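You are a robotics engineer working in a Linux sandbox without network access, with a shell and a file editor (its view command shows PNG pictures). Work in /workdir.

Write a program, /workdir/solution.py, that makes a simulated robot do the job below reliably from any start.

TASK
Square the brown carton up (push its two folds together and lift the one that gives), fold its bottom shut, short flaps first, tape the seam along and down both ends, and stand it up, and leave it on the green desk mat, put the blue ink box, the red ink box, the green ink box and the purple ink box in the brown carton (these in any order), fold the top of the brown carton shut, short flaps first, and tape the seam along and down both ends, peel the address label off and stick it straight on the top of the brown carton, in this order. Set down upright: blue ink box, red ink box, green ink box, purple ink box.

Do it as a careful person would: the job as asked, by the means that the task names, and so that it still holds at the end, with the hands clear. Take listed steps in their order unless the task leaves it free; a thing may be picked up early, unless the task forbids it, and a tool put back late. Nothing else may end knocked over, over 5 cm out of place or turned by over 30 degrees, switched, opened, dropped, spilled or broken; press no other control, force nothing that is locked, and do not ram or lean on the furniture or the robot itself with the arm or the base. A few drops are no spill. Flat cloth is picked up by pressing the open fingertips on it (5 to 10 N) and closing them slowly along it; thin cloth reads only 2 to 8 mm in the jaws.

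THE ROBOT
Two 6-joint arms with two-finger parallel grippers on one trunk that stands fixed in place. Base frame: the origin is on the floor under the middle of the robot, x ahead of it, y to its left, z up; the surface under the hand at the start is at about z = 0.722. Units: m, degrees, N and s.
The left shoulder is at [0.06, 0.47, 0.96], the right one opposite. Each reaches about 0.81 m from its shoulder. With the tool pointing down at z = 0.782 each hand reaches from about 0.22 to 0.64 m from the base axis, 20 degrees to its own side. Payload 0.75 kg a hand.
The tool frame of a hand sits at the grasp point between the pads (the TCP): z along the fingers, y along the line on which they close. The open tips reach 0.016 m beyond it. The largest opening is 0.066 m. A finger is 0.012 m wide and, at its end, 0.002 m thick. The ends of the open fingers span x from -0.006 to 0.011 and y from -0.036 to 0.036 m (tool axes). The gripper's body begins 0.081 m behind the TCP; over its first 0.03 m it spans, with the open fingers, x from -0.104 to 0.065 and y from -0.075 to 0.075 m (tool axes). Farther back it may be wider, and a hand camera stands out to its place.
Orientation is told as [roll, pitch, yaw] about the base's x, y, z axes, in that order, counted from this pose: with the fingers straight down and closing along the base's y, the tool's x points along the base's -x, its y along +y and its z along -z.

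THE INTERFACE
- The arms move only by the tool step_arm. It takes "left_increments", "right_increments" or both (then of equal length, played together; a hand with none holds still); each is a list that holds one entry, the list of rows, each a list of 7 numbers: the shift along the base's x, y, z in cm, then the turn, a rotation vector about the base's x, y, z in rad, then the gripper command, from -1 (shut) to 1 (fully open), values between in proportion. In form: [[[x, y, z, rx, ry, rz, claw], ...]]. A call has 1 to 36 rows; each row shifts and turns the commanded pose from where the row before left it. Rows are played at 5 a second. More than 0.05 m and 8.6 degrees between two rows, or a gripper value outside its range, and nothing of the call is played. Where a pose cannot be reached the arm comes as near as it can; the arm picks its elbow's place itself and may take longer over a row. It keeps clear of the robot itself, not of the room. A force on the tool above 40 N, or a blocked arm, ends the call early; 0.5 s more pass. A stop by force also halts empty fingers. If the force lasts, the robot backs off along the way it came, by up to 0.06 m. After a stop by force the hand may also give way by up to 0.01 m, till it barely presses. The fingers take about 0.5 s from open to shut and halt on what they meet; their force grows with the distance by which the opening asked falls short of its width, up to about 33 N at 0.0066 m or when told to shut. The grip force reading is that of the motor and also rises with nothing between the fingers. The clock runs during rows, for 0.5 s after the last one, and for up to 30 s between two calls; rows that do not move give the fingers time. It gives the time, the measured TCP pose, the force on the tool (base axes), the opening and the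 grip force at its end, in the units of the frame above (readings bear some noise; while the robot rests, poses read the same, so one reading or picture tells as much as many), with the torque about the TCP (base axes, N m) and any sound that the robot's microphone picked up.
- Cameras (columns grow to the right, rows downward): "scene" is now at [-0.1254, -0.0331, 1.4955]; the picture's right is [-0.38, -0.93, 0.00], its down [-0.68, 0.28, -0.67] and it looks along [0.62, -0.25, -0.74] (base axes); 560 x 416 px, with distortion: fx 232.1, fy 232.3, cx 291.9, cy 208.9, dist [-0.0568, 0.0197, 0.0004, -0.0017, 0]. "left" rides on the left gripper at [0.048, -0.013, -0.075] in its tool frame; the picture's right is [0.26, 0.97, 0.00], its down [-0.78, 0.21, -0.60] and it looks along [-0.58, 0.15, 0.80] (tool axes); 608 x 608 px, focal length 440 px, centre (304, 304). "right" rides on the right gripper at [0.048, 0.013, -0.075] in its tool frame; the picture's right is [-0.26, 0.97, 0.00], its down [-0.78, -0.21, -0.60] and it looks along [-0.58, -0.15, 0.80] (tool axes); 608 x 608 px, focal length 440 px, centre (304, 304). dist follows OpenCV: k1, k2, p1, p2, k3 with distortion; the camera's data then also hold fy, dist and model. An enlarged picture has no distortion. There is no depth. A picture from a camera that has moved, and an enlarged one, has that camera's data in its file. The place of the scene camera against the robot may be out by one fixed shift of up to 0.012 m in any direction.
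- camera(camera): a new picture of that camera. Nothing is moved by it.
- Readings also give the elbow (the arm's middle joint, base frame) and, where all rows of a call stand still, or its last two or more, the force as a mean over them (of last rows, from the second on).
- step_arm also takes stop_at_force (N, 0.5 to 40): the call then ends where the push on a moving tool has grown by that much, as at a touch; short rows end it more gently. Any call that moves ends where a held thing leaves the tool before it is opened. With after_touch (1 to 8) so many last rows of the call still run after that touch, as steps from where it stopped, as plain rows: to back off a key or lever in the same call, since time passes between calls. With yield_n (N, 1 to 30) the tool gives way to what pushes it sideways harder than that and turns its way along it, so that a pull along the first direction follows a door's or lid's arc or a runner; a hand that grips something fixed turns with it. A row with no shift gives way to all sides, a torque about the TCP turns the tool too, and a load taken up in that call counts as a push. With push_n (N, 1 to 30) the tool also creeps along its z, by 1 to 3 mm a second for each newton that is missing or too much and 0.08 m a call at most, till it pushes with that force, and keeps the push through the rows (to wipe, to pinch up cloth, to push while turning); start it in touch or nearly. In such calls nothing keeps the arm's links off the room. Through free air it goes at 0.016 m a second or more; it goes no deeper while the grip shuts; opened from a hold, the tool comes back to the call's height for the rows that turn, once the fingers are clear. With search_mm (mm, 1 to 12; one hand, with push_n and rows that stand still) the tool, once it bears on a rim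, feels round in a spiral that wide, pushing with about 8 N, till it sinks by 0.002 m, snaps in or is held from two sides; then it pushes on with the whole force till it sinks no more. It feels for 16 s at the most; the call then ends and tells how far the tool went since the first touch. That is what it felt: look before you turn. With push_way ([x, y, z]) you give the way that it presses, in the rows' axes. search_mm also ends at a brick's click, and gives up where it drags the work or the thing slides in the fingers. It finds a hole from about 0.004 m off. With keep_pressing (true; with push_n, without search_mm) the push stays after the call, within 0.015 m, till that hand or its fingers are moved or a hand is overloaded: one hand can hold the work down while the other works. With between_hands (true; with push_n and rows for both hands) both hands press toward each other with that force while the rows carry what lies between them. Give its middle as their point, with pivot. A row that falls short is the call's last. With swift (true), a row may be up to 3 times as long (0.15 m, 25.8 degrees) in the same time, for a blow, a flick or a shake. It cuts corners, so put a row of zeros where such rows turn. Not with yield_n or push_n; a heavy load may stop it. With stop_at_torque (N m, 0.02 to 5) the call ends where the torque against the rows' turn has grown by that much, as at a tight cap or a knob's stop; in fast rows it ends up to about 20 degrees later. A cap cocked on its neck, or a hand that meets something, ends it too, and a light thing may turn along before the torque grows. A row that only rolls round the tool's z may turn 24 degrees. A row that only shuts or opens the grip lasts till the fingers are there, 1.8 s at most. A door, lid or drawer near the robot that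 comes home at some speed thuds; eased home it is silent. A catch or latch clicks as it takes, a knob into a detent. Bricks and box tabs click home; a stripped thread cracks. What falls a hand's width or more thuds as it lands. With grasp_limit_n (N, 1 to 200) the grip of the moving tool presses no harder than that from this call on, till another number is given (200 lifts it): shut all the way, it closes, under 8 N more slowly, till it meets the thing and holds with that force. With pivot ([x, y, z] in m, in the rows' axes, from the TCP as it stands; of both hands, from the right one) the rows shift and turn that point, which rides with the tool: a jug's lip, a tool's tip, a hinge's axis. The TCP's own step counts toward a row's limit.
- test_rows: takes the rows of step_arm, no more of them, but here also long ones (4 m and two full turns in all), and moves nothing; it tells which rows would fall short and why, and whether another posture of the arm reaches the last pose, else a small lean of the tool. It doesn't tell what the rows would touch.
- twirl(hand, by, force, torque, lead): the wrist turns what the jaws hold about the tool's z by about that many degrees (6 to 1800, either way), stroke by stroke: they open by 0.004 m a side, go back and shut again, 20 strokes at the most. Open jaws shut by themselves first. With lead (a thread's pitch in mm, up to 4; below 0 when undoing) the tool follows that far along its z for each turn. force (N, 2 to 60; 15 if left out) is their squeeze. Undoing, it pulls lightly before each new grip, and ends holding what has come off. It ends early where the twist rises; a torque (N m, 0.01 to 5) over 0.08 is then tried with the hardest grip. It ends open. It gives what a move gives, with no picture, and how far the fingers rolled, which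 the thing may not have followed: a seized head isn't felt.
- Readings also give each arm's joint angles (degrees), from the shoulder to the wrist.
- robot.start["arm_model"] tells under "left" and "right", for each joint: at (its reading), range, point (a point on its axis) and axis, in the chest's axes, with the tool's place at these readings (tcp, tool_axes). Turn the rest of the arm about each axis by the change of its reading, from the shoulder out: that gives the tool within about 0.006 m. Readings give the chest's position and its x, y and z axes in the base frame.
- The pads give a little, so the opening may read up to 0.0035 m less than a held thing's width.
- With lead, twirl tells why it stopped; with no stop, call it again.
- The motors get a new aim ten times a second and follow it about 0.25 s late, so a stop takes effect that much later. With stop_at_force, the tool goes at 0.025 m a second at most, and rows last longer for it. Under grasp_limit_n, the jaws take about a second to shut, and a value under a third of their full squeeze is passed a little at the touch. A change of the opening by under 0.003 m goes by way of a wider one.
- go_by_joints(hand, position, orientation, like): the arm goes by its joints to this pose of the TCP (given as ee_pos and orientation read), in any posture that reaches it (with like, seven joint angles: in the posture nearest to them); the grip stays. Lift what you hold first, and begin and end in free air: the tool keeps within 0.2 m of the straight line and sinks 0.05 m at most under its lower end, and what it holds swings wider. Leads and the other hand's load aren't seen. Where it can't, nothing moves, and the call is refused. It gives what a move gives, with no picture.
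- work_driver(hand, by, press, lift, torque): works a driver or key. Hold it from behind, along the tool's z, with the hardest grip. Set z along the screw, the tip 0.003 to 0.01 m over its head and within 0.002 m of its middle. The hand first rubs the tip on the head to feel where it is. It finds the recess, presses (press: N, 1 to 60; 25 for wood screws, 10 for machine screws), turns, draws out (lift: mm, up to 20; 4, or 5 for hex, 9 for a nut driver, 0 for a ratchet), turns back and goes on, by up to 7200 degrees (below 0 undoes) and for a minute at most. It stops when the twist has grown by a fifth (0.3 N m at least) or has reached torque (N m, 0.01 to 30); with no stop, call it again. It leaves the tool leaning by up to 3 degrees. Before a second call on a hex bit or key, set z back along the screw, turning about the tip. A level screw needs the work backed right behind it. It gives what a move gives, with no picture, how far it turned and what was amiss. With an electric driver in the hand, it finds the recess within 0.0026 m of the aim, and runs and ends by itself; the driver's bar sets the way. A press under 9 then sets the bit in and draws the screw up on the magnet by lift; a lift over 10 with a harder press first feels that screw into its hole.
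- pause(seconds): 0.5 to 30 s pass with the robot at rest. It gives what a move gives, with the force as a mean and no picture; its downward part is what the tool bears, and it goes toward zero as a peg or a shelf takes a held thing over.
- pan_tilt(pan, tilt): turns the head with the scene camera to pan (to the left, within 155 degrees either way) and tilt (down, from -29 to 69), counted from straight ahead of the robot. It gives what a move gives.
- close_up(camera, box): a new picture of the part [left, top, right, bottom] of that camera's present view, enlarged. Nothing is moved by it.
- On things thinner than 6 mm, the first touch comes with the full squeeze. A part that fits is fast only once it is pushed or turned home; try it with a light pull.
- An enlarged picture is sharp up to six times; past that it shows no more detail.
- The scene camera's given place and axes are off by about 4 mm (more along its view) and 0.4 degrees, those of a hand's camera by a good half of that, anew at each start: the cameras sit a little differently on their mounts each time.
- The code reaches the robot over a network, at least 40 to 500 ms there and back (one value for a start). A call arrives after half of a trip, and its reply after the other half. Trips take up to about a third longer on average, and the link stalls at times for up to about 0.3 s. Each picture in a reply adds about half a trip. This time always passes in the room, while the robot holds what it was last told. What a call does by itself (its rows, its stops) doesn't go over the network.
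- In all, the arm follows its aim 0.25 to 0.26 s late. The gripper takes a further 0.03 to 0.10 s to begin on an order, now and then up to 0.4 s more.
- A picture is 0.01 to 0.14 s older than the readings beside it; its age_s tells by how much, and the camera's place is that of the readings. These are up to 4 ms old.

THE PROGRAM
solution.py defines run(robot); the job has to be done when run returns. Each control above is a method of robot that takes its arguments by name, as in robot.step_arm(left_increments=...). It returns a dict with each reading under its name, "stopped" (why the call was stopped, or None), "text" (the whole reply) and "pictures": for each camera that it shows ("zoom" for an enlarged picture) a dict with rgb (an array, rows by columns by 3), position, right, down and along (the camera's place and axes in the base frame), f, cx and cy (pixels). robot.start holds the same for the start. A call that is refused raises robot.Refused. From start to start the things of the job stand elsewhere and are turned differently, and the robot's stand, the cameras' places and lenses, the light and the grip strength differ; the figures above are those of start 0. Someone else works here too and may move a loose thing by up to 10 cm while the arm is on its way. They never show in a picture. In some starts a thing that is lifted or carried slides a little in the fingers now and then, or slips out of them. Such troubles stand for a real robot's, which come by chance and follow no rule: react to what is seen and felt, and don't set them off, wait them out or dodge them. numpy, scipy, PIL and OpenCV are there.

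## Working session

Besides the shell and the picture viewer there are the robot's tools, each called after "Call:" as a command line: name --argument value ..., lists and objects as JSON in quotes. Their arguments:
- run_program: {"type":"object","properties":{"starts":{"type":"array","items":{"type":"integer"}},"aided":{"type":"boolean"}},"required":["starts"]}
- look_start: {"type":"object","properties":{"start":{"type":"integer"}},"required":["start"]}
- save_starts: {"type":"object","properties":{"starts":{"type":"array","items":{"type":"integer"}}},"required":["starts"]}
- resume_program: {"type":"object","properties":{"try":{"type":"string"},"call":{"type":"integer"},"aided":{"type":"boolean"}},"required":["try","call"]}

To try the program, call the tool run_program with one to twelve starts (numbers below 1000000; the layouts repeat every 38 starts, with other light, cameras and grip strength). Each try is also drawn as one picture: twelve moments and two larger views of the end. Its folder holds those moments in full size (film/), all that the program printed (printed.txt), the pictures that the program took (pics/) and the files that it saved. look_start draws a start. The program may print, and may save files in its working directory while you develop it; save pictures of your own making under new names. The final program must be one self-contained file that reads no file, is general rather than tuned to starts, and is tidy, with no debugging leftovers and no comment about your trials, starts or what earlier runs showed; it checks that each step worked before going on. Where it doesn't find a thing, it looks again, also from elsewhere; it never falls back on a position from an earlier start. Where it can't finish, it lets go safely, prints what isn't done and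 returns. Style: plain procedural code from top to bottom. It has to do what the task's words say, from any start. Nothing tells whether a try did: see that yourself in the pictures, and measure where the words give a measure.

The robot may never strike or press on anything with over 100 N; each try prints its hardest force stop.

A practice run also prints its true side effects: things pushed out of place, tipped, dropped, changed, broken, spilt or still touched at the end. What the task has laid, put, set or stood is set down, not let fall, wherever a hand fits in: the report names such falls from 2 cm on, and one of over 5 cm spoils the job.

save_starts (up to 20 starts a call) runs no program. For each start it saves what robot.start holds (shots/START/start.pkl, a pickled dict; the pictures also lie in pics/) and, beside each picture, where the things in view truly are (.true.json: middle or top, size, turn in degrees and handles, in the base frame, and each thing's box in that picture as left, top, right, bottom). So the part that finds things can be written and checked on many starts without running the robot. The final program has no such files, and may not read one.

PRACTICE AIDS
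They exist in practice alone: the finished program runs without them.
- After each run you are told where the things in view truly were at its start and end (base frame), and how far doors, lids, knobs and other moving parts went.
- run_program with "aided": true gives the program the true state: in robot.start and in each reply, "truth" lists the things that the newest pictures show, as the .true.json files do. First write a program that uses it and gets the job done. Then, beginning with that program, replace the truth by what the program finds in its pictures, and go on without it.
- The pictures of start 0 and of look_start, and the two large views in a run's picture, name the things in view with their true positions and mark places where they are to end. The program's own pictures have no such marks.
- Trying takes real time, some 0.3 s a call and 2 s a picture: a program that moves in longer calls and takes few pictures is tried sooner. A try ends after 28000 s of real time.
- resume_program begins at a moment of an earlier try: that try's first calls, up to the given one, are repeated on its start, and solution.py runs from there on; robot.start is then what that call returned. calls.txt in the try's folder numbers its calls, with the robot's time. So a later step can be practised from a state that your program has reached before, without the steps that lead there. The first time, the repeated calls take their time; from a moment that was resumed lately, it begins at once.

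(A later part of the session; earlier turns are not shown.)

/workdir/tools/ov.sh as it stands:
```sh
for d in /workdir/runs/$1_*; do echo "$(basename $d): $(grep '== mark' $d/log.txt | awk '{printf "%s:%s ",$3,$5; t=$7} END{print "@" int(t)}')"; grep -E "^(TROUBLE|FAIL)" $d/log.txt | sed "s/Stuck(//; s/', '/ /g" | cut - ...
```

Call:
run_program --starts '[105,95,87,63,79,81,88,94,97,84]' --aided true

```text
start 105: the program ran to its end; ended at 1936 s after 932 calls; force stops 0; side effects: none; picture: runs/071_start105/film.png
truly, at the start (base frame, m): green desk mat top [0.47, -0.24, 0.722], turned -90.0 degrees; blue ink box middle [0.312, -0.056, 0.753], turned 29.0 degrees; brown carton inside top [0.465, -0.189, 0.795], turned -119.0 degrees; red ink box middle [0.366, 0.109, 0.751], turned -126.0 degrees; green ink box middle [0.429, 0.03, 0.751], turned -116.0 degrees; purple ink box middle [0.344, -0.14, 0.753], turned -89.0 degrees; address label middle [0.611, 0.062, 0.795], turned -88.0 degrees; brown carton back wall middle [0.44, -0.335, 0.733], turned to 178.0 degrees (shut 90.0, open 0.0); brown carton back top flap middle [0.52, -0.379, 0.733], turned to 0.0 degrees (shut 90.0, open 0.0); brown carton back bottom flap middle [0.36, -0.291, 0.733], turned to 0.0 degrees (shut 90.0, open 0.0); brown carton left wall middle [0.523, -0.186, 0.73], turned to 2.0 degrees (shut 90.0, open 0.0); brown carton front top flap middle [0.588, -0.257, 0.724], turned to 0.0 degrees (shut 90.0, open 0.0); brown carton front bottom flap middle [0.428, -0.168, 0.724], turned to 0.0 degrees (shut 90.0, open 0.0); brown carton left top flap middle [0.599, -0.229, 0.73], turned to 0.0 degrees (shut 90.0, open 0.0); brown carton left bottom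 flap middle [0.446, -0.144, 0.73], turned to 0.0 degrees (shut 90.0, open 0.0); red tape gun middle [0.525, -0.572, 0.749], turned 20.0 degrees
truly, at the end (base frame, m): brown carton middle [0.428, -0.08, 0.779], turned -28.0 degrees; blue ink box middle [0.366, -0.104, 0.76], turned -118.0 degrees; red ink box middle [0.411, -0.137, 0.757], turned -26.0 degrees; address label middle [0.611, 0.062, 0.795], turned -88.0 degrees
truly, parts that move: brown carton back wall turns from 90 (shut) to 0 (open) degrees: 178 at the start, 45 to 178 on the way, 91.6 at the end; brown carton back top flap turns from 90 (shut) to 0 (open) degrees: 0 at the start, -114.4 to 90.4 on the way, 44 at the end; brown carton back bottom flap turns from 90 (shut) to 0 (open) degrees: 0 at the start, -2.8 to 90.6 on the way, 90 at the end; brown carton left wall turns from 90 (shut) to 0 (open) degrees: 2 at the start, 2 to 135 on the way, 88.4 at the end; brown carton front top flap turns from 90 (shut) to 0 (open) degrees: 0 at the start, -117.6 to 90.3 on the way, 42.3 at the end; brown carton front bottom flap turns from 90 (shut) to 0 (open) degrees: 0 at the start, -3.1 to 90.4 on the way, 90 at the end; brown carton left top flap turns from 90 (shut) to 0 (open) degrees: 0 at the start, -97.9 to 118 on the way, 87.5 at the end; brown carton left bottom flap turns from 90 (shut) to 0 (open) degrees: 0 at the start, 0 to 142.6 on the way, 89.8 at the end
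Beginning the step again: there is no room to turn the carton
Beginning the step again: there is no room to turn the carton
Beginning the step again: there is no room to turn the carton

start 95: the program ran to its end; ended at 2331 s after 1117 calls; force stops 0; side effects: none; picture: runs/071_start95/film.png
truly, at the start (base frame, m): brown carton middle [0.459, -0.204, 0.724], turned -87.0 degrees; green desk mat top [0.47, -0.24, 0.722], turned -90.0 degrees; blue ink box middle [0.308, 0.022, 0.751], turned 101.0 degrees; brown carton inside top [0.409, -0.207, 0.795], turned -87.0 degrees; red ink box middle [0.373, 0.109, 0.751], turned -6.0 degrees; green ink box middle [0.446, 0.047, 0.751], turned 102.0 degrees; purple ink box middle [0.442, 0.124, 0.751], turned 35.0 degrees; address label middle [0.545, 0.066, 0.795], turned -93.0 degrees; brown carton left bottom flap middle [0.37, -0.179, 0.73], turned to 0.0 degrees (shut 90.0, open 0.0); brown carton front bottom flap middle [0.368, -0.209, 0.724], turned to 0.0 degrees (shut 90.0, open 0.0); brown carton left wall middle [0.457, -0.173, 0.73], turned to 2.0 degrees (shut 90.0, open 0.0); brown carton back bottom flap middle [0.376, -0.349, 0.733], turned to 0.0 degrees (shut 90.0, open 0.0); brown carton back wall middle [0.467, -0.343, 0.733], turned to 178.0 degrees (shut 90.0, open 0.0); brown carton left top flap middle [0.544, -0.168, 0.73], turned to 0.0 degrees (shut 90.0, open 0.0); brown carton front top flap middle [0.55, -0.198, 0.724], turned to 0.0 degrees (shut 90.0, open 0.0); brown carton back top flap middle [0.558, -0.338, 0.733], turned to 0.0 degrees (shut 90.0, open 0.0)
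truly, at the end (base frame, m): brown carton middle [0.506, -0.101, 0.779], turned -29.0 degrees; purple ink box middle [0.492, -0.148, 0.756], turned 152.0 degrees; address label middle [0.483, -0.143, 0.837], turned -118.0 degrees
truly, parts that move: brown carton left bottom flap turns from 90 (shut) to 0 (open) degrees: 0 at the start, 0 to 142.6 on the way, 89.7 at the end; brown carton front bottom flap turns from 90 (shut) to 0 (open) degrees: 0 at the start, -2.7 to 90.3 on the way, 90 at the end; brown carton left wall turns from 90 (shut) to 0 (open) degrees: 2 at the start, 2 to 135 on the way, 87.8 at the end; brown carton back bottom flap turns from 90 (shut) to 0 (open) degrees: 0 at the start, -3 to 90.4 on the way, 90 at the end; brown carton back wall turns from 90 (shut) to 0 (open) degrees: 178 at the start, 45 to 178 on the way, 92.2 at the end; brown carton left top flap turns from 90 (shut) to 0 (open) degrees: 0 at the start, -99.1 to 119.9 on the way, 90 at the end; brown carton front top flap turns from 90 (shut) to 0 (open) degrees: 0 at the start, -115.4 to 90.4 on the way, 90.3 at the end; brown carton back top flap turns from 90 (shut) to 0 (open) degrees: 0 at the start, -107.8 to 90.4 on the way, 90.1 at the end
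Beginning the step again: something has slipped out of the fingers
Beginning the step again: something has slipped out of the fingers

start 87: the program ran to its end; ended at 1481 s after 768 calls; force stops 0; side effects: none; picture: runs/071_start87/film.png
truly, at the start (base frame, m): brown carton middle [0.534, -0.275, 0.724], turned -119.0 degrees; green desk mat top [0.52, -0.24, 0.722], turned -90.0 degrees; blue ink box middle [0.451, -0.017, 0.752], turned 8.0 degrees; brown carton inside top [0.491, -0.25, 0.795], turned -119.0 degrees; red ink box middle [0.516, 0.042, 0.751], turned -163.0 degrees; green ink box middle [0.37, 0.028, 0.751], turned -7.0 degrees; purple ink box middle [0.469, 0.122, 0.751], turned 163.0 degrees; address label middle [0.612, 0.061, 0.795], turned -104.0 degrees; brown carton back wall middle [0.466, -0.397, 0.733], turned to 178.0 degrees (shut 90.0, open 0.0); brown carton back bottom flap middle [0.386, -0.352, 0.733], turned to 0.0 degrees (shut 90.0, open 0.0); brown carton left wall middle [0.549, -0.248, 0.73], turned to 2.0 degrees (shut 90.0, open 0.0); brown carton front bottom flap middle [0.455, -0.23, 0.724], turned to 0.0 degrees (shut 90.0, open 0.0); brown carton left bottom flap middle [0.473, -0.206, 0.73], turned to 0.0 degrees (shut 90.0, open 0.0); brown carton back top flap middle [0.546, -0.441, 0.733], turned to 0.0 degrees (shut 90.0, open 0.0); brown carton front top flap middle [0.614, -0.319, 0.724], turned to 0.0 degrees (shut 90.0, open 0.0); brown carton left top flap middle [0.625, -0.291, 0.73], turned to 0.0 degrees (shut 90.0, open 0.0)
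truly, at the end (base frame, m): brown carton middle [0.462, -0.131, 0.779], turned -34.0 degrees; green desk mat top [0.52, -0.24, 0.722], turned -90.0 degrees; blue ink box middle [0.598, -0.389, 0.753], turned 90.0 degrees; brown carton inside top [0.422, -0.19, 0.73], turned -34.0 degrees; red ink box middle [0.522, -0.358, 0.753], turned -30.0 degrees; green ink box middle [0.361, -0.375, 0.752], turned -89.0 degrees; purple ink box middle [0.475, -0.436, 0.753], turned 180.0 degrees; address label middle [0.612, 0.061, 0.795], turned -104.0 degrees
truly, parts that move: brown carton back wall turns from 90 (shut) to 0 (open) degrees: 178 at the start, 45 to 178 on the way, 92.3 at the end; brown carton back bottom flap turns from 90 (shut) to 0 (open) degrees: 0 at the start, -1.6 to 90.5 on the way, 90 at the end; brown carton left wall turns from 90 (shut) to 0 (open) degrees: 2 at the start, 2 to 135 on the way, 87.7 at the end; brown carton front bottom flap turns from 90 (shut) to 0 (open) degrees: 0 at the start, -1.5 to 90.3 on the way, 90 at the end; brown carton left bottom flap turns from 90 (shut) to 0 (open) degrees: 0 at the start, 0 to 143.1 on the way, 89.7 at the end; brown carton back top flap turns from 90 (shut) to 0 (open) degrees: 0 at the start, -54.7 to 13.8 on the way, -24 at the end; brown carton front top flap turns from 90 (shut) to 0 (open) degrees: 0 at the start, -64.8 to 1.2 on the way, -34.4 at the end; brown carton left top flap turns from 90 (shut) to 0 (open) degrees: 0 at the start, -97.7 to 0 on the way, -57.4 at the end
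Beginning the step again: something has slipped out of the fingers
Beginning the step again: the carton has slid away
Beginning the step again: the red ink box is not to be found

start 63: the program ran to its end; ended at 239 s after 137 calls; force stops 0; side effects: none; picture: runs/071_start63/film.png
truly, at the start (base frame, m): brown carton middle [0.495, -0.053, 0.724], turned -84.0 degrees; green desk mat top [0.52, -0.09, 0.722], turned -90.0 degrees; blue ink box middle [0.382, 0.194, 0.751], turned 108.0 degrees; brown carton inside top [0.445, -0.058, 0.795], turned -84.0 degrees; red ink box middle [0.417, 0.272, 0.751], turned -136.0 degrees; green ink box middle [0.506, 0.158, 0.751], turned -175.0 degrees; purple ink box middle [0.525, 0.231, 0.751], turned -56.0 degrees; address label middle [0.632, 0.205, 0.795], turned -69.0 degrees; brown carton left bottom flap middle [0.405, -0.032, 0.73], turned to 0.0 degrees (shut 90.0, open 0.0); brown carton front bottom flap middle [0.404, -0.062, 0.724], turned to 0.0 degrees (shut 90.0, open 0.0); brown carton back bottom flap middle [0.418, -0.201, 0.733], turned to 0.0 degrees (shut 90.0, open 0.0); label feeder middle [0.67, 0.219, 0.757], turned -69.0 degrees; brown carton left wall middle [0.492, -0.023, 0.73], turned to 2.0 degrees (shut 90.0, open 0.0); brown carton back wall middle [0.509, -0.192, 0.733], turned to 178.0 degrees (shut 90.0, open 0.0); brown carton left top flap middle [0.579, -0.014, 0.73], turned to 0.0 degrees (shut 90.0, open 0.0); brown carton front top flap middle [0.586, -0.043, 0.724], turned to 0.0 degrees (shut 90.0, open 0.0)
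truly, at the end (base frame, m): green desk mat top [0.52, -0.09, 0.722], turned -90.0 degrees; blue ink box middle [0.382, 0.194, 0.751], turned 108.0 degrees; brown carton inside top [0.45, -0.027, 0.795], turned -89.0 degrees; red ink box middle [0.417, 0.272, 0.751], turned -136.0 degrees; green ink box middle [0.506, 0.158, 0.751], turned -175.0 degrees; purple ink box middle [0.525, 0.231, 0.751], turned -56.0 degrees; address label middle [0.632, 0.205, 0.795], turned -69.0 degrees; brown carton right top flap middle [0.589, -0.195, 0.726], turned to -0.0 degrees (shut 90.0, open 0.0); brown carton back top flap middle [0.593, -0.165, 0.733], turned to 0.0 degrees (shut 90.0, open 0.0); red tape gun middle [0.553, -0.403, 0.749], turned 18.0 degrees; brown carton back wall middle [0.501, -0.166, 0.733], turned to 178.0 degrees (shut 90.0, open 0.0); brown carton front top flap middle [0.591, -0.025, 0.724], turned to 0.0 degrees (shut 90.0, open 0.0); brown carton back bottom flap middle [0.41, -0.167, 0.733], turned to 0.0 degrees (shut 90.0, open 0.0); brown carton left top flap middle [0.587, 0.005, 0.73], turned to 0.0 degrees (shut 90.0, open 0.0); carton leaflet middle [0.866, -0.077, 0.853], turned -91.0 degrees; brown carton left wall middle [0.5, 0.004, 0.73], turned to 2.0 degrees (shut 90.0, open 0.0)
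truly, parts that move: brown carton left bottom flap turns from 90 (shut) to 0 (open) degrees: 0 at the start, 0 to 0 on the way, 0 at the end; brown carton front bottom flap turns from 90 (shut) to 0 (open) degrees: 0 at the start, 0 to 0 on the way, 0 at the end; brown carton back bottom flap turns from 90 (shut) to 0 (open) degrees: 0 at the start, 0 to 0 on the way, 0 at the end; brown carton left wall turns from 90 (shut) to 0 (open) degrees: 2 at the start, 2 to 2 on the way, 2 at the end; brown carton back wall turns from 90 (shut) to 0 (open) degrees: 178 at the start, 178 to 178 on the way, 178 at the end; brown carton left top flap turns from 90 (shut) to 0 (open) degrees: 0 at the start, 0 to 0 on the way, 0 at the end; brown carton front top flap turns from 90 (shut) to 0 (open) degrees: 0 at the start, 0 to 0 on the way, 0 at the end; brown carton back top flap turns from 90 (shut) to 0 (open) degrees: 0 at the start, 0 to 0 on the way, 0 at the end
Beginning the step again: a place is out of reach
Beginning the step again: a place is out of reach
Beginning the step again: a place is out of reach

start 79: the program ran to its end; ended at 2034 s after 1028 calls; force stops 0; side effects: none; picture: runs/071_start79/film.png
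truly, at the start (base frame, m): brown carton middle [0.39, -0.137, 0.724], turned -97.0 degrees; green desk mat top [0.42, -0.19, 0.722], turned -90.0 degrees; blue ink box middle [0.282, 0.066, 0.751], turned -1.0 degrees; brown carton inside top [0.341, -0.132, 0.795], turned -97.0 degrees; red ink box middle [0.296, 0.136, 0.751], turned 103.0 degrees; green ink box middle [0.39, 0.073, 0.751], turned 116.0 degrees; purple ink box middle [0.367, 0.142, 0.751], turned -82.0 degrees; address label middle [0.561, 0.132, 0.795], turned -122.0 degrees; label feeder middle [0.596, 0.111, 0.757], turned -122.0 degrees; brown carton left bottom flap middle [0.307, -0.097, 0.73], turned to 0.0 degrees (shut 90.0, open 0.0); brown carton front bottom flap middle [0.3, -0.126, 0.724], turned to 0.0 degrees (shut 90.0, open 0.0); brown carton left wall middle [0.394, -0.108, 0.73], turned to 2.0 degrees (shut 90.0, open 0.0); brown carton back bottom flap middle [0.283, -0.265, 0.733], turned to 0.0 degrees (shut 90.0, open 0.0); brown carton back wall middle [0.373, -0.276, 0.733], turned to 178.0 degrees (shut 90.0, open 0.0); brown carton left top flap middle [0.481, -0.118, 0.73], turned to 0.0 degrees (shut 90.0, open 0.0); brown carton front top flap middle [0.481, -0.148, 0.724], turned to 0.0 degrees (shut 90.0, open 0.0)
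truly, at the end (base frame, m): red ink box middle [0.382, -0.083, 0.76], turned 62.0 degrees; purple ink box middle [0.407, -0.155, 0.756], turned 153.0 degrees; address label middle [0.418, -0.109, 0.837], turned -117.0 degrees
truly, parts that move: brown carton left bottom flap turns from 90 (shut) to 0 (open) degrees: 0 at the start, 0 to 142.8 on the way, 89.7 at the end; brown carton front bottom flap turns from 90 (shut) to 0 (open) degrees: 0 at the start, 0 to 90.4 on the way, 90 at the end; brown carton left wall turns from 90 (shut) to 0 (open) degrees: 2 at the start, 2 to 135 on the way, 88 at the end; brown carton back bottom flap turns from 90 (shut) to 0 (open) degrees: 0 at the start, 0 to 90.8 on the way, 90 at the end; brown carton back wall turns from 90 (shut) to 0 (open) degrees: 178 at the start, 45 to 178 on the way, 92 at the end; brown carton left top flap turns from 90 (shut) to 0 (open) degrees: 0 at the start, -97.4 to 114.4 on the way, 90 at the end; brown carton front top flap turns from 90 (shut) to 0 (open) degrees: 0 at the start, -116.2 to 90.4 on the way, 90.3 at the end; brown carton back top flap turns from 90 (shut) to 0 (open) degrees: 0 at the start, -109 to 90.4 on the way, 90.2 at the end
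Beginning the step again: the carton's flaps spring back

start 81: the program ran to its end; ended at 2313 s after 1054 calls; force stops 0; side effects: none; picture: runs/071_start81/film.png
truly, at the start (base frame, m): brown carton middle [0.449, -0.151, 0.724], turned -104.0 degrees; green desk mat top [0.42, -0.14, 0.722], turned -90.0 degrees; blue ink box middle [0.289, 0.178, 0.751], turned 119.0 degrees; brown carton inside top [0.401, -0.139, 0.795], turned -104.0 degrees; red ink box middle [0.388, 0.114, 0.751], turned 25.0 degrees; green ink box middle [0.573, 0.016, 0.753], turned 111.0 degrees; purple ink box middle [0.422, 0.187, 0.751], turned 55.0 degrees; address label middle [0.526, 0.191, 0.795], turned -89.0 degrees; brown carton left bottom flap middle [0.372, -0.1, 0.73], turned to 0.0 degrees (shut 90.0, open 0.0); brown carton front bottom flap middle [0.361, -0.129, 0.724], turned to 0.0 degrees (shut 90.0, open 0.0); brown carton left wall middle [0.457, -0.121, 0.73], turned to 2.0 degrees (shut 90.0, open 0.0); brown carton back bottom flap middle [0.327, -0.264, 0.733], turned to 0.0 degrees (shut 90.0, open 0.0); label feeder middle [0.567, 0.192, 0.757], turned -89.0 degrees; brown carton back wall middle [0.416, -0.286, 0.733], turned to 178.0 degrees (shut 90.0, open 0.0); brown carton left top flap middle [0.541, -0.143, 0.73], turned to 0.0 degrees (shut 90.0, open 0.0); brown carton front top flap middle [0.538, -0.173, 0.724], turned to 0.0 degrees (shut 90.0, open 0.0)
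truly, at the end (base frame, m): brown carton middle [0.436, -0.08, 0.779], turned -29.0 degrees; red ink box middle [0.348, -0.152, 0.76], turned -118.0 degrees; green ink box middle [0.397, -0.176, 0.756], turned -28.0 degrees; purple ink box middle [0.375, -0.102, 0.76], turned 60.0 degrees; address label middle [0.41, -0.127, 0.837], turned -118.0 degrees
truly, parts that move: brown carton left bottom flap turns from 90 (shut) to 0 (open) degrees: 0 at the start, 0 to 142.6 on the way, 89.7 at the end; brown carton front bottom flap turns from 90 (shut) to 0 (open) degrees: 0 at the start, -0.5 to 90.3 on the way, 90 at the end; brown carton left wall turns from 90 (shut) to 0 (open) degrees: 2 at the start, 2 to 135 on the way, 88.5 at the end; brown carton back bottom flap turns from 90 (shut) to 0 (open) degrees: 0 at the start, -0.8 to 90.7 on the way, 90 at the end; brown carton back wall turns from 90 (shut) to 0 (open) degrees: 178 at the start, 45 to 178 on the way, 91.5 at the end; brown carton left top flap turns from 90 (shut) to 0 (open) degrees: 0 at the start, -93.8 to 115.4 on the way, 90 at the end; brown carton front top flap turns from 90 (shut) to 0 (open) degrees: 0 at the start, -113.2 to 90.4 on the way, 90.3 at the end; brown carton right bottom flap turns from 90 (shut) to 0 (open) degrees: -0 at the start, -0 to 143.7 on the way, 89.7 at the end

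start 88: the program ran to its end; ended at 2056 s after 1057 calls; force stops 0; side effects: none; picture: runs/071_start88/film.png
truly, at the start (base frame, m): brown carton middle [0.424, -0.035, 0.724], turned -70.0 degrees; green desk mat top [0.42, -0.09, 0.722], turned -90.0 degrees; blue ink box middle [0.374, 0.177, 0.751], turned 113.0 degrees; brown carton inside top [0.377, -0.052, 0.795], turned -70.0 degrees; red ink box middle [0.293, 0.173, 0.751], turned -67.0 degrees; green ink box middle [0.58, 0.03, 0.752], turned -107.0 degrees; purple ink box middle [0.328, 0.274, 0.751], turned 105.0 degrees; address label middle [0.532, 0.225, 0.795], turned -82.0 degrees; brown carton left bottom flap middle [0.331, -0.037, 0.73], turned to 0.0 degrees (shut 90.0, open 0.0); brown carton front bottom flap middle [0.338, -0.067, 0.724], turned to 0.0 degrees (shut 90.0, open 0.0); brown carton back bottom flap middle [0.387, -0.198, 0.733], turned to 0.0 degrees (shut 90.0, open 0.0); brown carton left wall middle [0.413, -0.007, 0.73], turned to 2.0 degrees (shut 90.0, open 0.0); brown carton back wall middle [0.473, -0.166, 0.733], turned to 178.0 degrees (shut 90.0, open 0.0); label feeder middle [0.572, 0.23, 0.757], turned -82.0 degrees; brown carton left top flap middle [0.495, 0.024, 0.73], turned to 0.0 degrees (shut 90.0, open 0.0); brown carton front top flap middle [0.509, -0.003, 0.724], turned to 0.0 degrees (shut 90.0, open 0.0)
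truly, at the end (base frame, m): green ink box middle [0.356, -0.124, 0.76], turned -117.0 degrees; address label middle [0.418, -0.1, 0.837], turned -117.0 degrees
truly, parts that move: brown carton left bottom flap turns from 90 (shut) to 0 (open) degrees: 0 at the start, 0 to 142.6 on the way, 89.7 at the end; brown carton front bottom flap turns from 90 (shut) to 0 (open) degrees: 0 at the start, -1.1 to 90.4 on the way, 90 at the end; brown carton back bottom flap turns from 90 (shut) to 0 (open) degrees: 0 at the start, -1.3 to 91.1 on the way, 90 at the end; brown carton left wall turns from 90 (shut) to 0 (open) degrees: 2 at the start, 2 to 135 on the way, 89.6 at the end; brown carton back wall turns from 90 (shut) to 0 (open) degrees: 178 at the start, 45 to 178 on the way, 90.4 at the end; brown carton left top flap turns from 90 (shut) to 0 (open) degrees: 0 at the start, -93.1 to 111.1 on the way, 90 at the end; brown carton front top flap turns from 90 (shut) to 0 (open) degrees: 0 at the start, -116.7 to 90.4 on the way, 90.3 at the end; brown carton back top flap turns from 90 (shut) to 0 (open) degrees: 0 at the start, -108.5 to 90.6 on the way, 90.1 at the end

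start 94: the program ran to its end; ended at 2107 s after 1124 calls; force stops 0; side effects: none; picture: runs/071_start94/film.png
truly, at the start (base frame, m): brown carton middle [0.472, -0.085, 0.724], turned -96.0 degrees; green desk mat top [0.47, -0.09, 0.722], turned -90.0 degrees; blue ink box middle [0.378, 0.166, 0.751], turned 46.0 degrees; brown carton inside top [0.423, -0.08, 0.795], turned -96.0 degrees; red ink box middle [0.362, 0.252, 0.751], turned -64.0 degrees; green ink box middle [0.514, 0.183, 0.751], turned -73.0 degrees; purple ink box middle [0.451, 0.26, 0.751], turned 61.0 degrees; address label middle [0.629, 0.224, 0.795], turned -110.0 degrees; brown carton front bottom flap middle [0.382, -0.076, 0.724], turned to 0.0 degrees (shut 90.0, open 0.0); brown carton left bottom flap middle [0.389, -0.046, 0.73], turned to 0.0 degrees (shut 90.0, open 0.0); brown carton back bottom flap middle [0.367, -0.215, 0.733], turned to 0.0 degrees (shut 90.0, open 0.0); brown carton left wall middle [0.476, -0.056, 0.73], turned to 2.0 degrees (shut 90.0, open 0.0); brown carton back wall middle [0.457, -0.225, 0.733], turned to 178.0 degrees (shut 90.0, open 0.0); brown carton left top flap middle [0.563, -0.065, 0.73], turned to 0.0 degrees (shut 90.0, open 0.0); label feeder middle [0.667, 0.21, 0.757], turned -110.0 degrees; brown carton front top flap middle [0.563, -0.095, 0.724], turned to 0.0 degrees (shut 90.0, open 0.0)
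truly, at the end (base frame, m): brown carton middle [0.498, -0.06, 0.779], turned -35.0 degrees; blue ink box middle [0.41, -0.117, 0.76], turned -35.0 degrees; address label middle [0.466, -0.106, 0.837], turned -125.0 degrees
truly, parts that move: brown carton front bottom flap turns from 90 (shut) to 0 (open) degrees: 0 at the start, -3.9 to 90.3 on the way, 90 at the end; brown carton left bottom flap turns from 90 (shut) to 0 (open) degrees: 0 at the start, 0 to 142.1 on the way, 89.7 at the end; brown carton back bottom flap turns from 90 (shut) to 0 (open) degrees: 0 at the start, -4.1 to 90.9 on the way, 90 at the end; brown carton left wall turns from 90 (shut) to 0 (open) degrees: 2 at the start, 2 to 135 on the way, 89 at the end; brown carton back wall turns from 90 (shut) to 0 (open) degrees: 178 at the start, 45 to 178 on the way, 91 at the end; brown carton left top flap turns from 90 (shut) to 0 (open) degrees: 0 at the start, -96.6 to 112 on the way, 90 at the end; brown carton front top flap turns from 90 (shut) to 0 (open) degrees: 0 at the start, -113.3 to 90.4 on the way, 90.3 at the end; brown carton back top flap turns from 90 (shut) to 0 (open) degrees: 0 at the start, -106.6 to 90.4 on the way, 90.3 at the end
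Beginning the step again: the carton has slid away

start 97: the program ran to its end; ended at 1864 s after 756 calls; force stops 0; side effects: none; picture: runs/071_start97/film.png
truly, at the start (base frame, m): brown carton middle [0.419, -0.259, 0.724], turned -24.0 degrees; green desk mat top [0.42, -0.24, 0.722], turned -90.0 degrees; blue ink box middle [0.503, -0.082, 0.753], turned -113.0 degrees; brown carton inside top [0.399, -0.305, 0.795], turned -24.0 degrees; red ink box middle [0.284, 0.067, 0.751], turned 88.0 degrees; green ink box middle [0.287, -0.121, 0.753], turned -86.0 degrees; purple ink box middle [0.399, 0.028, 0.751], turned 159.0 degrees; address label middle [0.498, 0.039, 0.795], turned -93.0 degrees; brown carton front bottom flap middle [0.382, -0.343, 0.724], turned to 0.0 degrees (shut 90.0, open 0.0); brown carton back wall middle [0.547, -0.316, 0.733], turned to 178.0 degrees (shut 90.0, open 0.0); brown carton left wall middle [0.391, -0.247, 0.73], turned to 2.0 degrees (shut 90.0, open 0.0); brown carton left bottom flap middle [0.356, -0.327, 0.73], turned to 0.0 degrees (shut 90.0, open 0.0); brown carton back bottom flap middle [0.509, -0.4, 0.733], turned to 0.0 degrees (shut 90.0, open 0.0); brown carton front top flap middle [0.456, -0.176, 0.724], turned to 0.0 degrees (shut 90.0, open 0.0); brown carton left top flap middle [0.427, -0.167, 0.73], turned to 0.0 degrees (shut 90.0, open 0.0); brown carton back top flap middle [0.584, -0.233, 0.733], turned to 0.0 degrees (shut 90.0, open 0.0)
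truly, at the end (base frame, m): brown carton middle [0.392, -0.147, 0.724], turned -75.0 degrees; blue ink box middle [0.267, 0.132, 0.751], turned -179.0 degrees; red ink box middle [0.284, 0.067, 0.751], turned 88.0 degrees; green ink box middle [0.324, 0.132, 0.751], turned -179.0 degrees; purple ink box middle [0.383, 0.132, 0.751], turned -180.0 degrees; address label middle [0.498, 0.04, 0.795], turned -93.0 degrees
truly, parts that move: brown carton front bottom flap turns from 90 (shut) to 0 (open) degrees: 0 at the start, 0 to 1.9 on the way, 0.8 at the end; brown carton back wall turns from 90 (shut) to 0 (open) degrees: 178 at the start, 45 to 178 on the way, 106.6 at the end; brown carton left wall turns from 90 (shut) to 0 (open) degrees: 2 at the start, 2 to 135 on the way, 73.4 at the end; brown carton left bottom flap turns from 90 (shut) to 0 (open) degrees: 0 at the start, 0 to 0 on the way, 0 at the end; brown carton back bottom flap turns from 90 (shut) to 0 (open) degrees: 0 at the start, 0 to 0.5 on the way, 0.5 at the end; brown carton front top flap turns from 90 (shut) to 0 (open) degrees: 0 at the start, 0 to 2.4 on the way, 1 at the end; brown carton left top flap turns from 90 (shut) to 0 (open) degrees: 0 at the start, -1.6 to 5.3 on the way, -0 at the end; brown carton back top flap turns from 90 (shut) to 0 (open) degrees: 0 at the start, -2 to 0.6 on the way, -0.7 at the end
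Beginning the step again: the carton is not to be found
Beginning the step again: the carton is not to be found
Beginning the step again: the carton's flaps spring back

start 84: the program ran to its end; ended at 2365 s after 1185 calls; force stops 0; side effects: none; picture: runs/071_start84/film.png
truly, at the start (base frame, m): brown carton middle [0.39, -0.207, 0.724], turned -110.0 degrees; green desk mat top [0.37, -0.19, 0.722], turned -90.0 degrees; blue ink box middle [0.241, 0.088, 0.751], turned 120.0 degrees; brown carton inside top [0.343, -0.19, 0.795], turned -110.0 degrees; red ink box middle [0.291, 0.164, 0.751], turned -69.0 degrees; green ink box middle [0.399, 0.042, 0.751], turned -159.0 degrees; purple ink box middle [0.377, 0.117, 0.751], turned 90.0 degrees; address label middle [0.47, 0.119, 0.795], turned -88.0 degrees; label feeder middle [0.51, 0.12, 0.757], turned -88.0 degrees; brown carton left bottom flap middle [0.318, -0.148, 0.73], turned to 0.0 degrees (shut 90.0, open 0.0); brown carton front bottom flap middle [0.304, -0.175, 0.724], turned to 0.0 degrees (shut 90.0, open 0.0); brown carton left wall middle [0.4, -0.179, 0.73], turned to 2.0 degrees (shut 90.0, open 0.0); brown carton back bottom flap middle [0.256, -0.307, 0.733], turned to 0.0 degrees (shut 90.0, open 0.0); brown carton left top flap middle [0.482, -0.209, 0.73], turned to 0.0 degrees (shut 90.0, open 0.0); brown carton front top flap middle [0.475, -0.238, 0.724], turned to 0.0 degrees (shut 90.0, open 0.0); brown carton back wall middle [0.342, -0.338, 0.733], turned to 178.0 degrees (shut 90.0, open 0.0)
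truly, at the end (base frame, m): brown carton middle [0.398, -0.043, 0.779], turned -32.0 degrees; green desk mat top [0.37, -0.19, 0.722], turned -90.0 degrees; blue ink box middle [0.304, -0.109, 0.76], turned -121.0 degrees; address label middle [0.374, -0.087, 0.837], turned -120.0 degrees
truly, parts that move: brown carton left bottom flap turns from 90 (shut) to 0 (open) degrees: 0 at the start, 0 to 142.9 on the way, 89.7 at the end; brown carton front bottom flap turns from 90 (shut) to 0 (open) degrees: 0 at the start, -6.4 to 90.6 on the way, 90 at the end; brown carton left wall turns from 90 (shut) to 0 (open) degrees: 2 at the start, 2 to 135 on the way, 90.1 at the end; brown carton back bottom flap turns from 90 (shut) to 0 (open) degrees: 0 at the start, -7.2 to 90.7 on the way, 90 at the end; brown carton left top flap turns from 90 (shut) to 0 (open) degrees: 0 at the start, -94.8 to 117.8 on the way, 90 at the end; brown carton front top flap turns from 90 (shut) to 0 (open) degrees: 0 at the start, -112.2 to 90.4 on the way, 90.3 at the end; brown carton back wall turns from 90 (shut) to 0 (open) degrees: 178 at the start, 45 to 178 on the way, 89.9 at the end; brown carton right bottom flap turns from 90 (shut) to 0 (open) degrees: -0 at the start, -0 to 143.3 on the way, 89.7 at the end
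Beginning the step again: the carton's flaps spring back
Beginning the step again: there is no room to slide the carton
Beginning the step again: there is no room to slide the carton
Beginning the step again: there is no room to slide the carton
```

```bash
cd /workdir && bash tools/ov.sh 071
```

```text
071_start105: cal:59 survey:72 square:175 up:206 short:244 yaw:265 long:316 tape:396 stand:473 spread:673 pack:748 short2:815 long2:915 @1902
TROUBLE 921 'there is no room to turn the carton') ['tape_top:41 shut_top:28 keep_at_spot:36 carry:182 get_ready:84']
TROUBLE 924 'there is no room to turn the carton') ['tape_top:41 shut_top:28 keep_at_spot:36 carry:182 get_ready:84']
TROUBLE 927 'there is no room to turn the carton') ['tape_top:41 shut_top:28 keep_at_spot:36 carry:182 get_ready:84']
TROUBLE 930 'there is no room to turn the carton') ['tape_top:41 shut_top:28 keep_at_spot:36 carry:182 get_ready:84']
071_start63: cal:58 survey:71 @126
TROUBLE 96 'a place is out of reach') ['square_up:141 <genexpr>:141 push_flat_carton:49 feel_ground:168 move_both:109']
TROUBLE 109 'a place is out of reach') ['square_up:141 <genexpr>:141 push_flat_carton:49 feel_ground:168 move_both:109']
TROUBLE 122 'a place is out of reach') ['square_up:141 <genexpr>:141 push_flat_carton:49 feel_ground:168 move_both:109']
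TROUBLE 135 'a place is out of reach') ['square_up:141 <genexpr>:141 push_flat_carton:49 feel_ground:168 move_both:109']
071_start79: cal:59 survey:72 square:126 up:160 short:200 yaw:225 long:334 tape:411 stand:488 spread:633 pack:713 short2:751 long2:850 tape2:928 label:1024 slide:1027 end:1028 @2034
TROUBLE 275 "the carton's flaps spring back") ['shut_bottom:13 fold_long_flaps:137']
071_start81: cal:58 survey:71 square:229 up:262 short:303 yaw:325 long:377 tape:453 stand:533 spread:596 pack:750 short2:790 long2:888 tape2:963 label:1050 slide:1053 end:1054 @2312
071_start84: cal:58 survey:71 square:136 up:166 short:207 yaw:232 long:280 tape:354 stand:439 spread:604 pack:693 short2:907 long2:1018 tape2:1089 label:1172 @2345
TROUBLE 830 "the carton's flaps spring back") ['shut_top:31 fold_flaps:102']
TROUBLE 1174 'there is no room to slide the carton') ['slide_onto_mat:92 get_ready:84']
TROUBLE 1177 'there is no room to slide the carton') ['slide_onto_mat:92 get_ready:84']
TROUBLE 1180 'there is no room to slide the carton') ['slide_onto_mat:92 get_ready:84']
TROUBLE 1183 'there is no room to slide the carton') ['slide_onto_mat:92 get_ready:84']
071_start87: cal:111 survey:124 square:225 up:255 short:291 yaw:311 long:363 tape:446 stand:525 @982
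TROUBLE 571 'something has slipped out of the fingers') ['spread_flaps:52 bring_ink:117 take_ink:58 shift:126 move:114 move_both:110 play:71']
TROUBLE 730 'the carton has slid away') ['spread_flaps:57 fold_flaps:101 see_flaps:92']
TROUBLE 751 'the red ink box is not to be found') ['look_round:98 see_ink:44 search:29']
TROUBLE 766 'the red ink box is not to be found') ['look_round:98 see_ink:44 search:29']
  !! 571 step_arm stopped in row 4 (right hand): the held thing left the tool; the command
071_start88: cal:60 survey:73 square:218 up:253 short:292 yaw:315 long:363 tape:439 stand:521 spread:579 pack:750 short2:787 long2:895 tape2:973 label:1053 slide:1056 end:1057 @2056
071_start94: cal:60 survey:73 square:174 up:207 short:246 yaw:272 long:322 tape:396 stand:478 spread:592 pack:796 short2:836 long2:936 tape2:1009 label:1107 slide:1121 end:1124 @2107
TROUBLE 544 'the carton has slid away') ['spread_flaps:57 fold_flaps:101 see_flaps:92']
071_start95: cal:59 survey:72 square:216 up:249 short:290 yaw:330 long:379 tape:464 stand:547 spread:702 pack:799 short2:840 long2:934 tape2:1011 label:1103 slide:1116 end:1117 @2330
TROUBLE 84 'something has slipped out of the fingers') ['square_up:136 make_room:155 put_aside:146 take_ink:58 shift:126 move:114 move_both:110 play:71']
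TROUBLE 735 'something has slipped out of the fingers') ['pack_inks:77 pack_ink:63 take_ink:58 shift:126 move:114 move_both:110 play:71']
  !! 84 step_arm stopped in row 4 (left hand): the held thing left the tool; the commanded
  !! 735 step_arm stopped in row 4 (right hand): the held thing left the tool; the command
071_start97: cal:59 survey:72 square:217 up:259 @521
TROUBLE 308 'the carton is not to be found') ['shut_bottom:8 fold_flaps:101 see_flaps:90 see_carton:65 search:29']
TROUBLE 404 'the carton is not to be found') ['shut_bottom:5 stand_carton:204 carry:195 see_carton:65 search:29']
TROUBLE 592 "the carton's flaps spring back") ['shut_bottom:8 fold_flaps:102']
TROUBLE 754 "the carton's flaps spring back") ['shut_bottom:8 fold_flaps:102']
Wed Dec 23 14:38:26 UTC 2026
```

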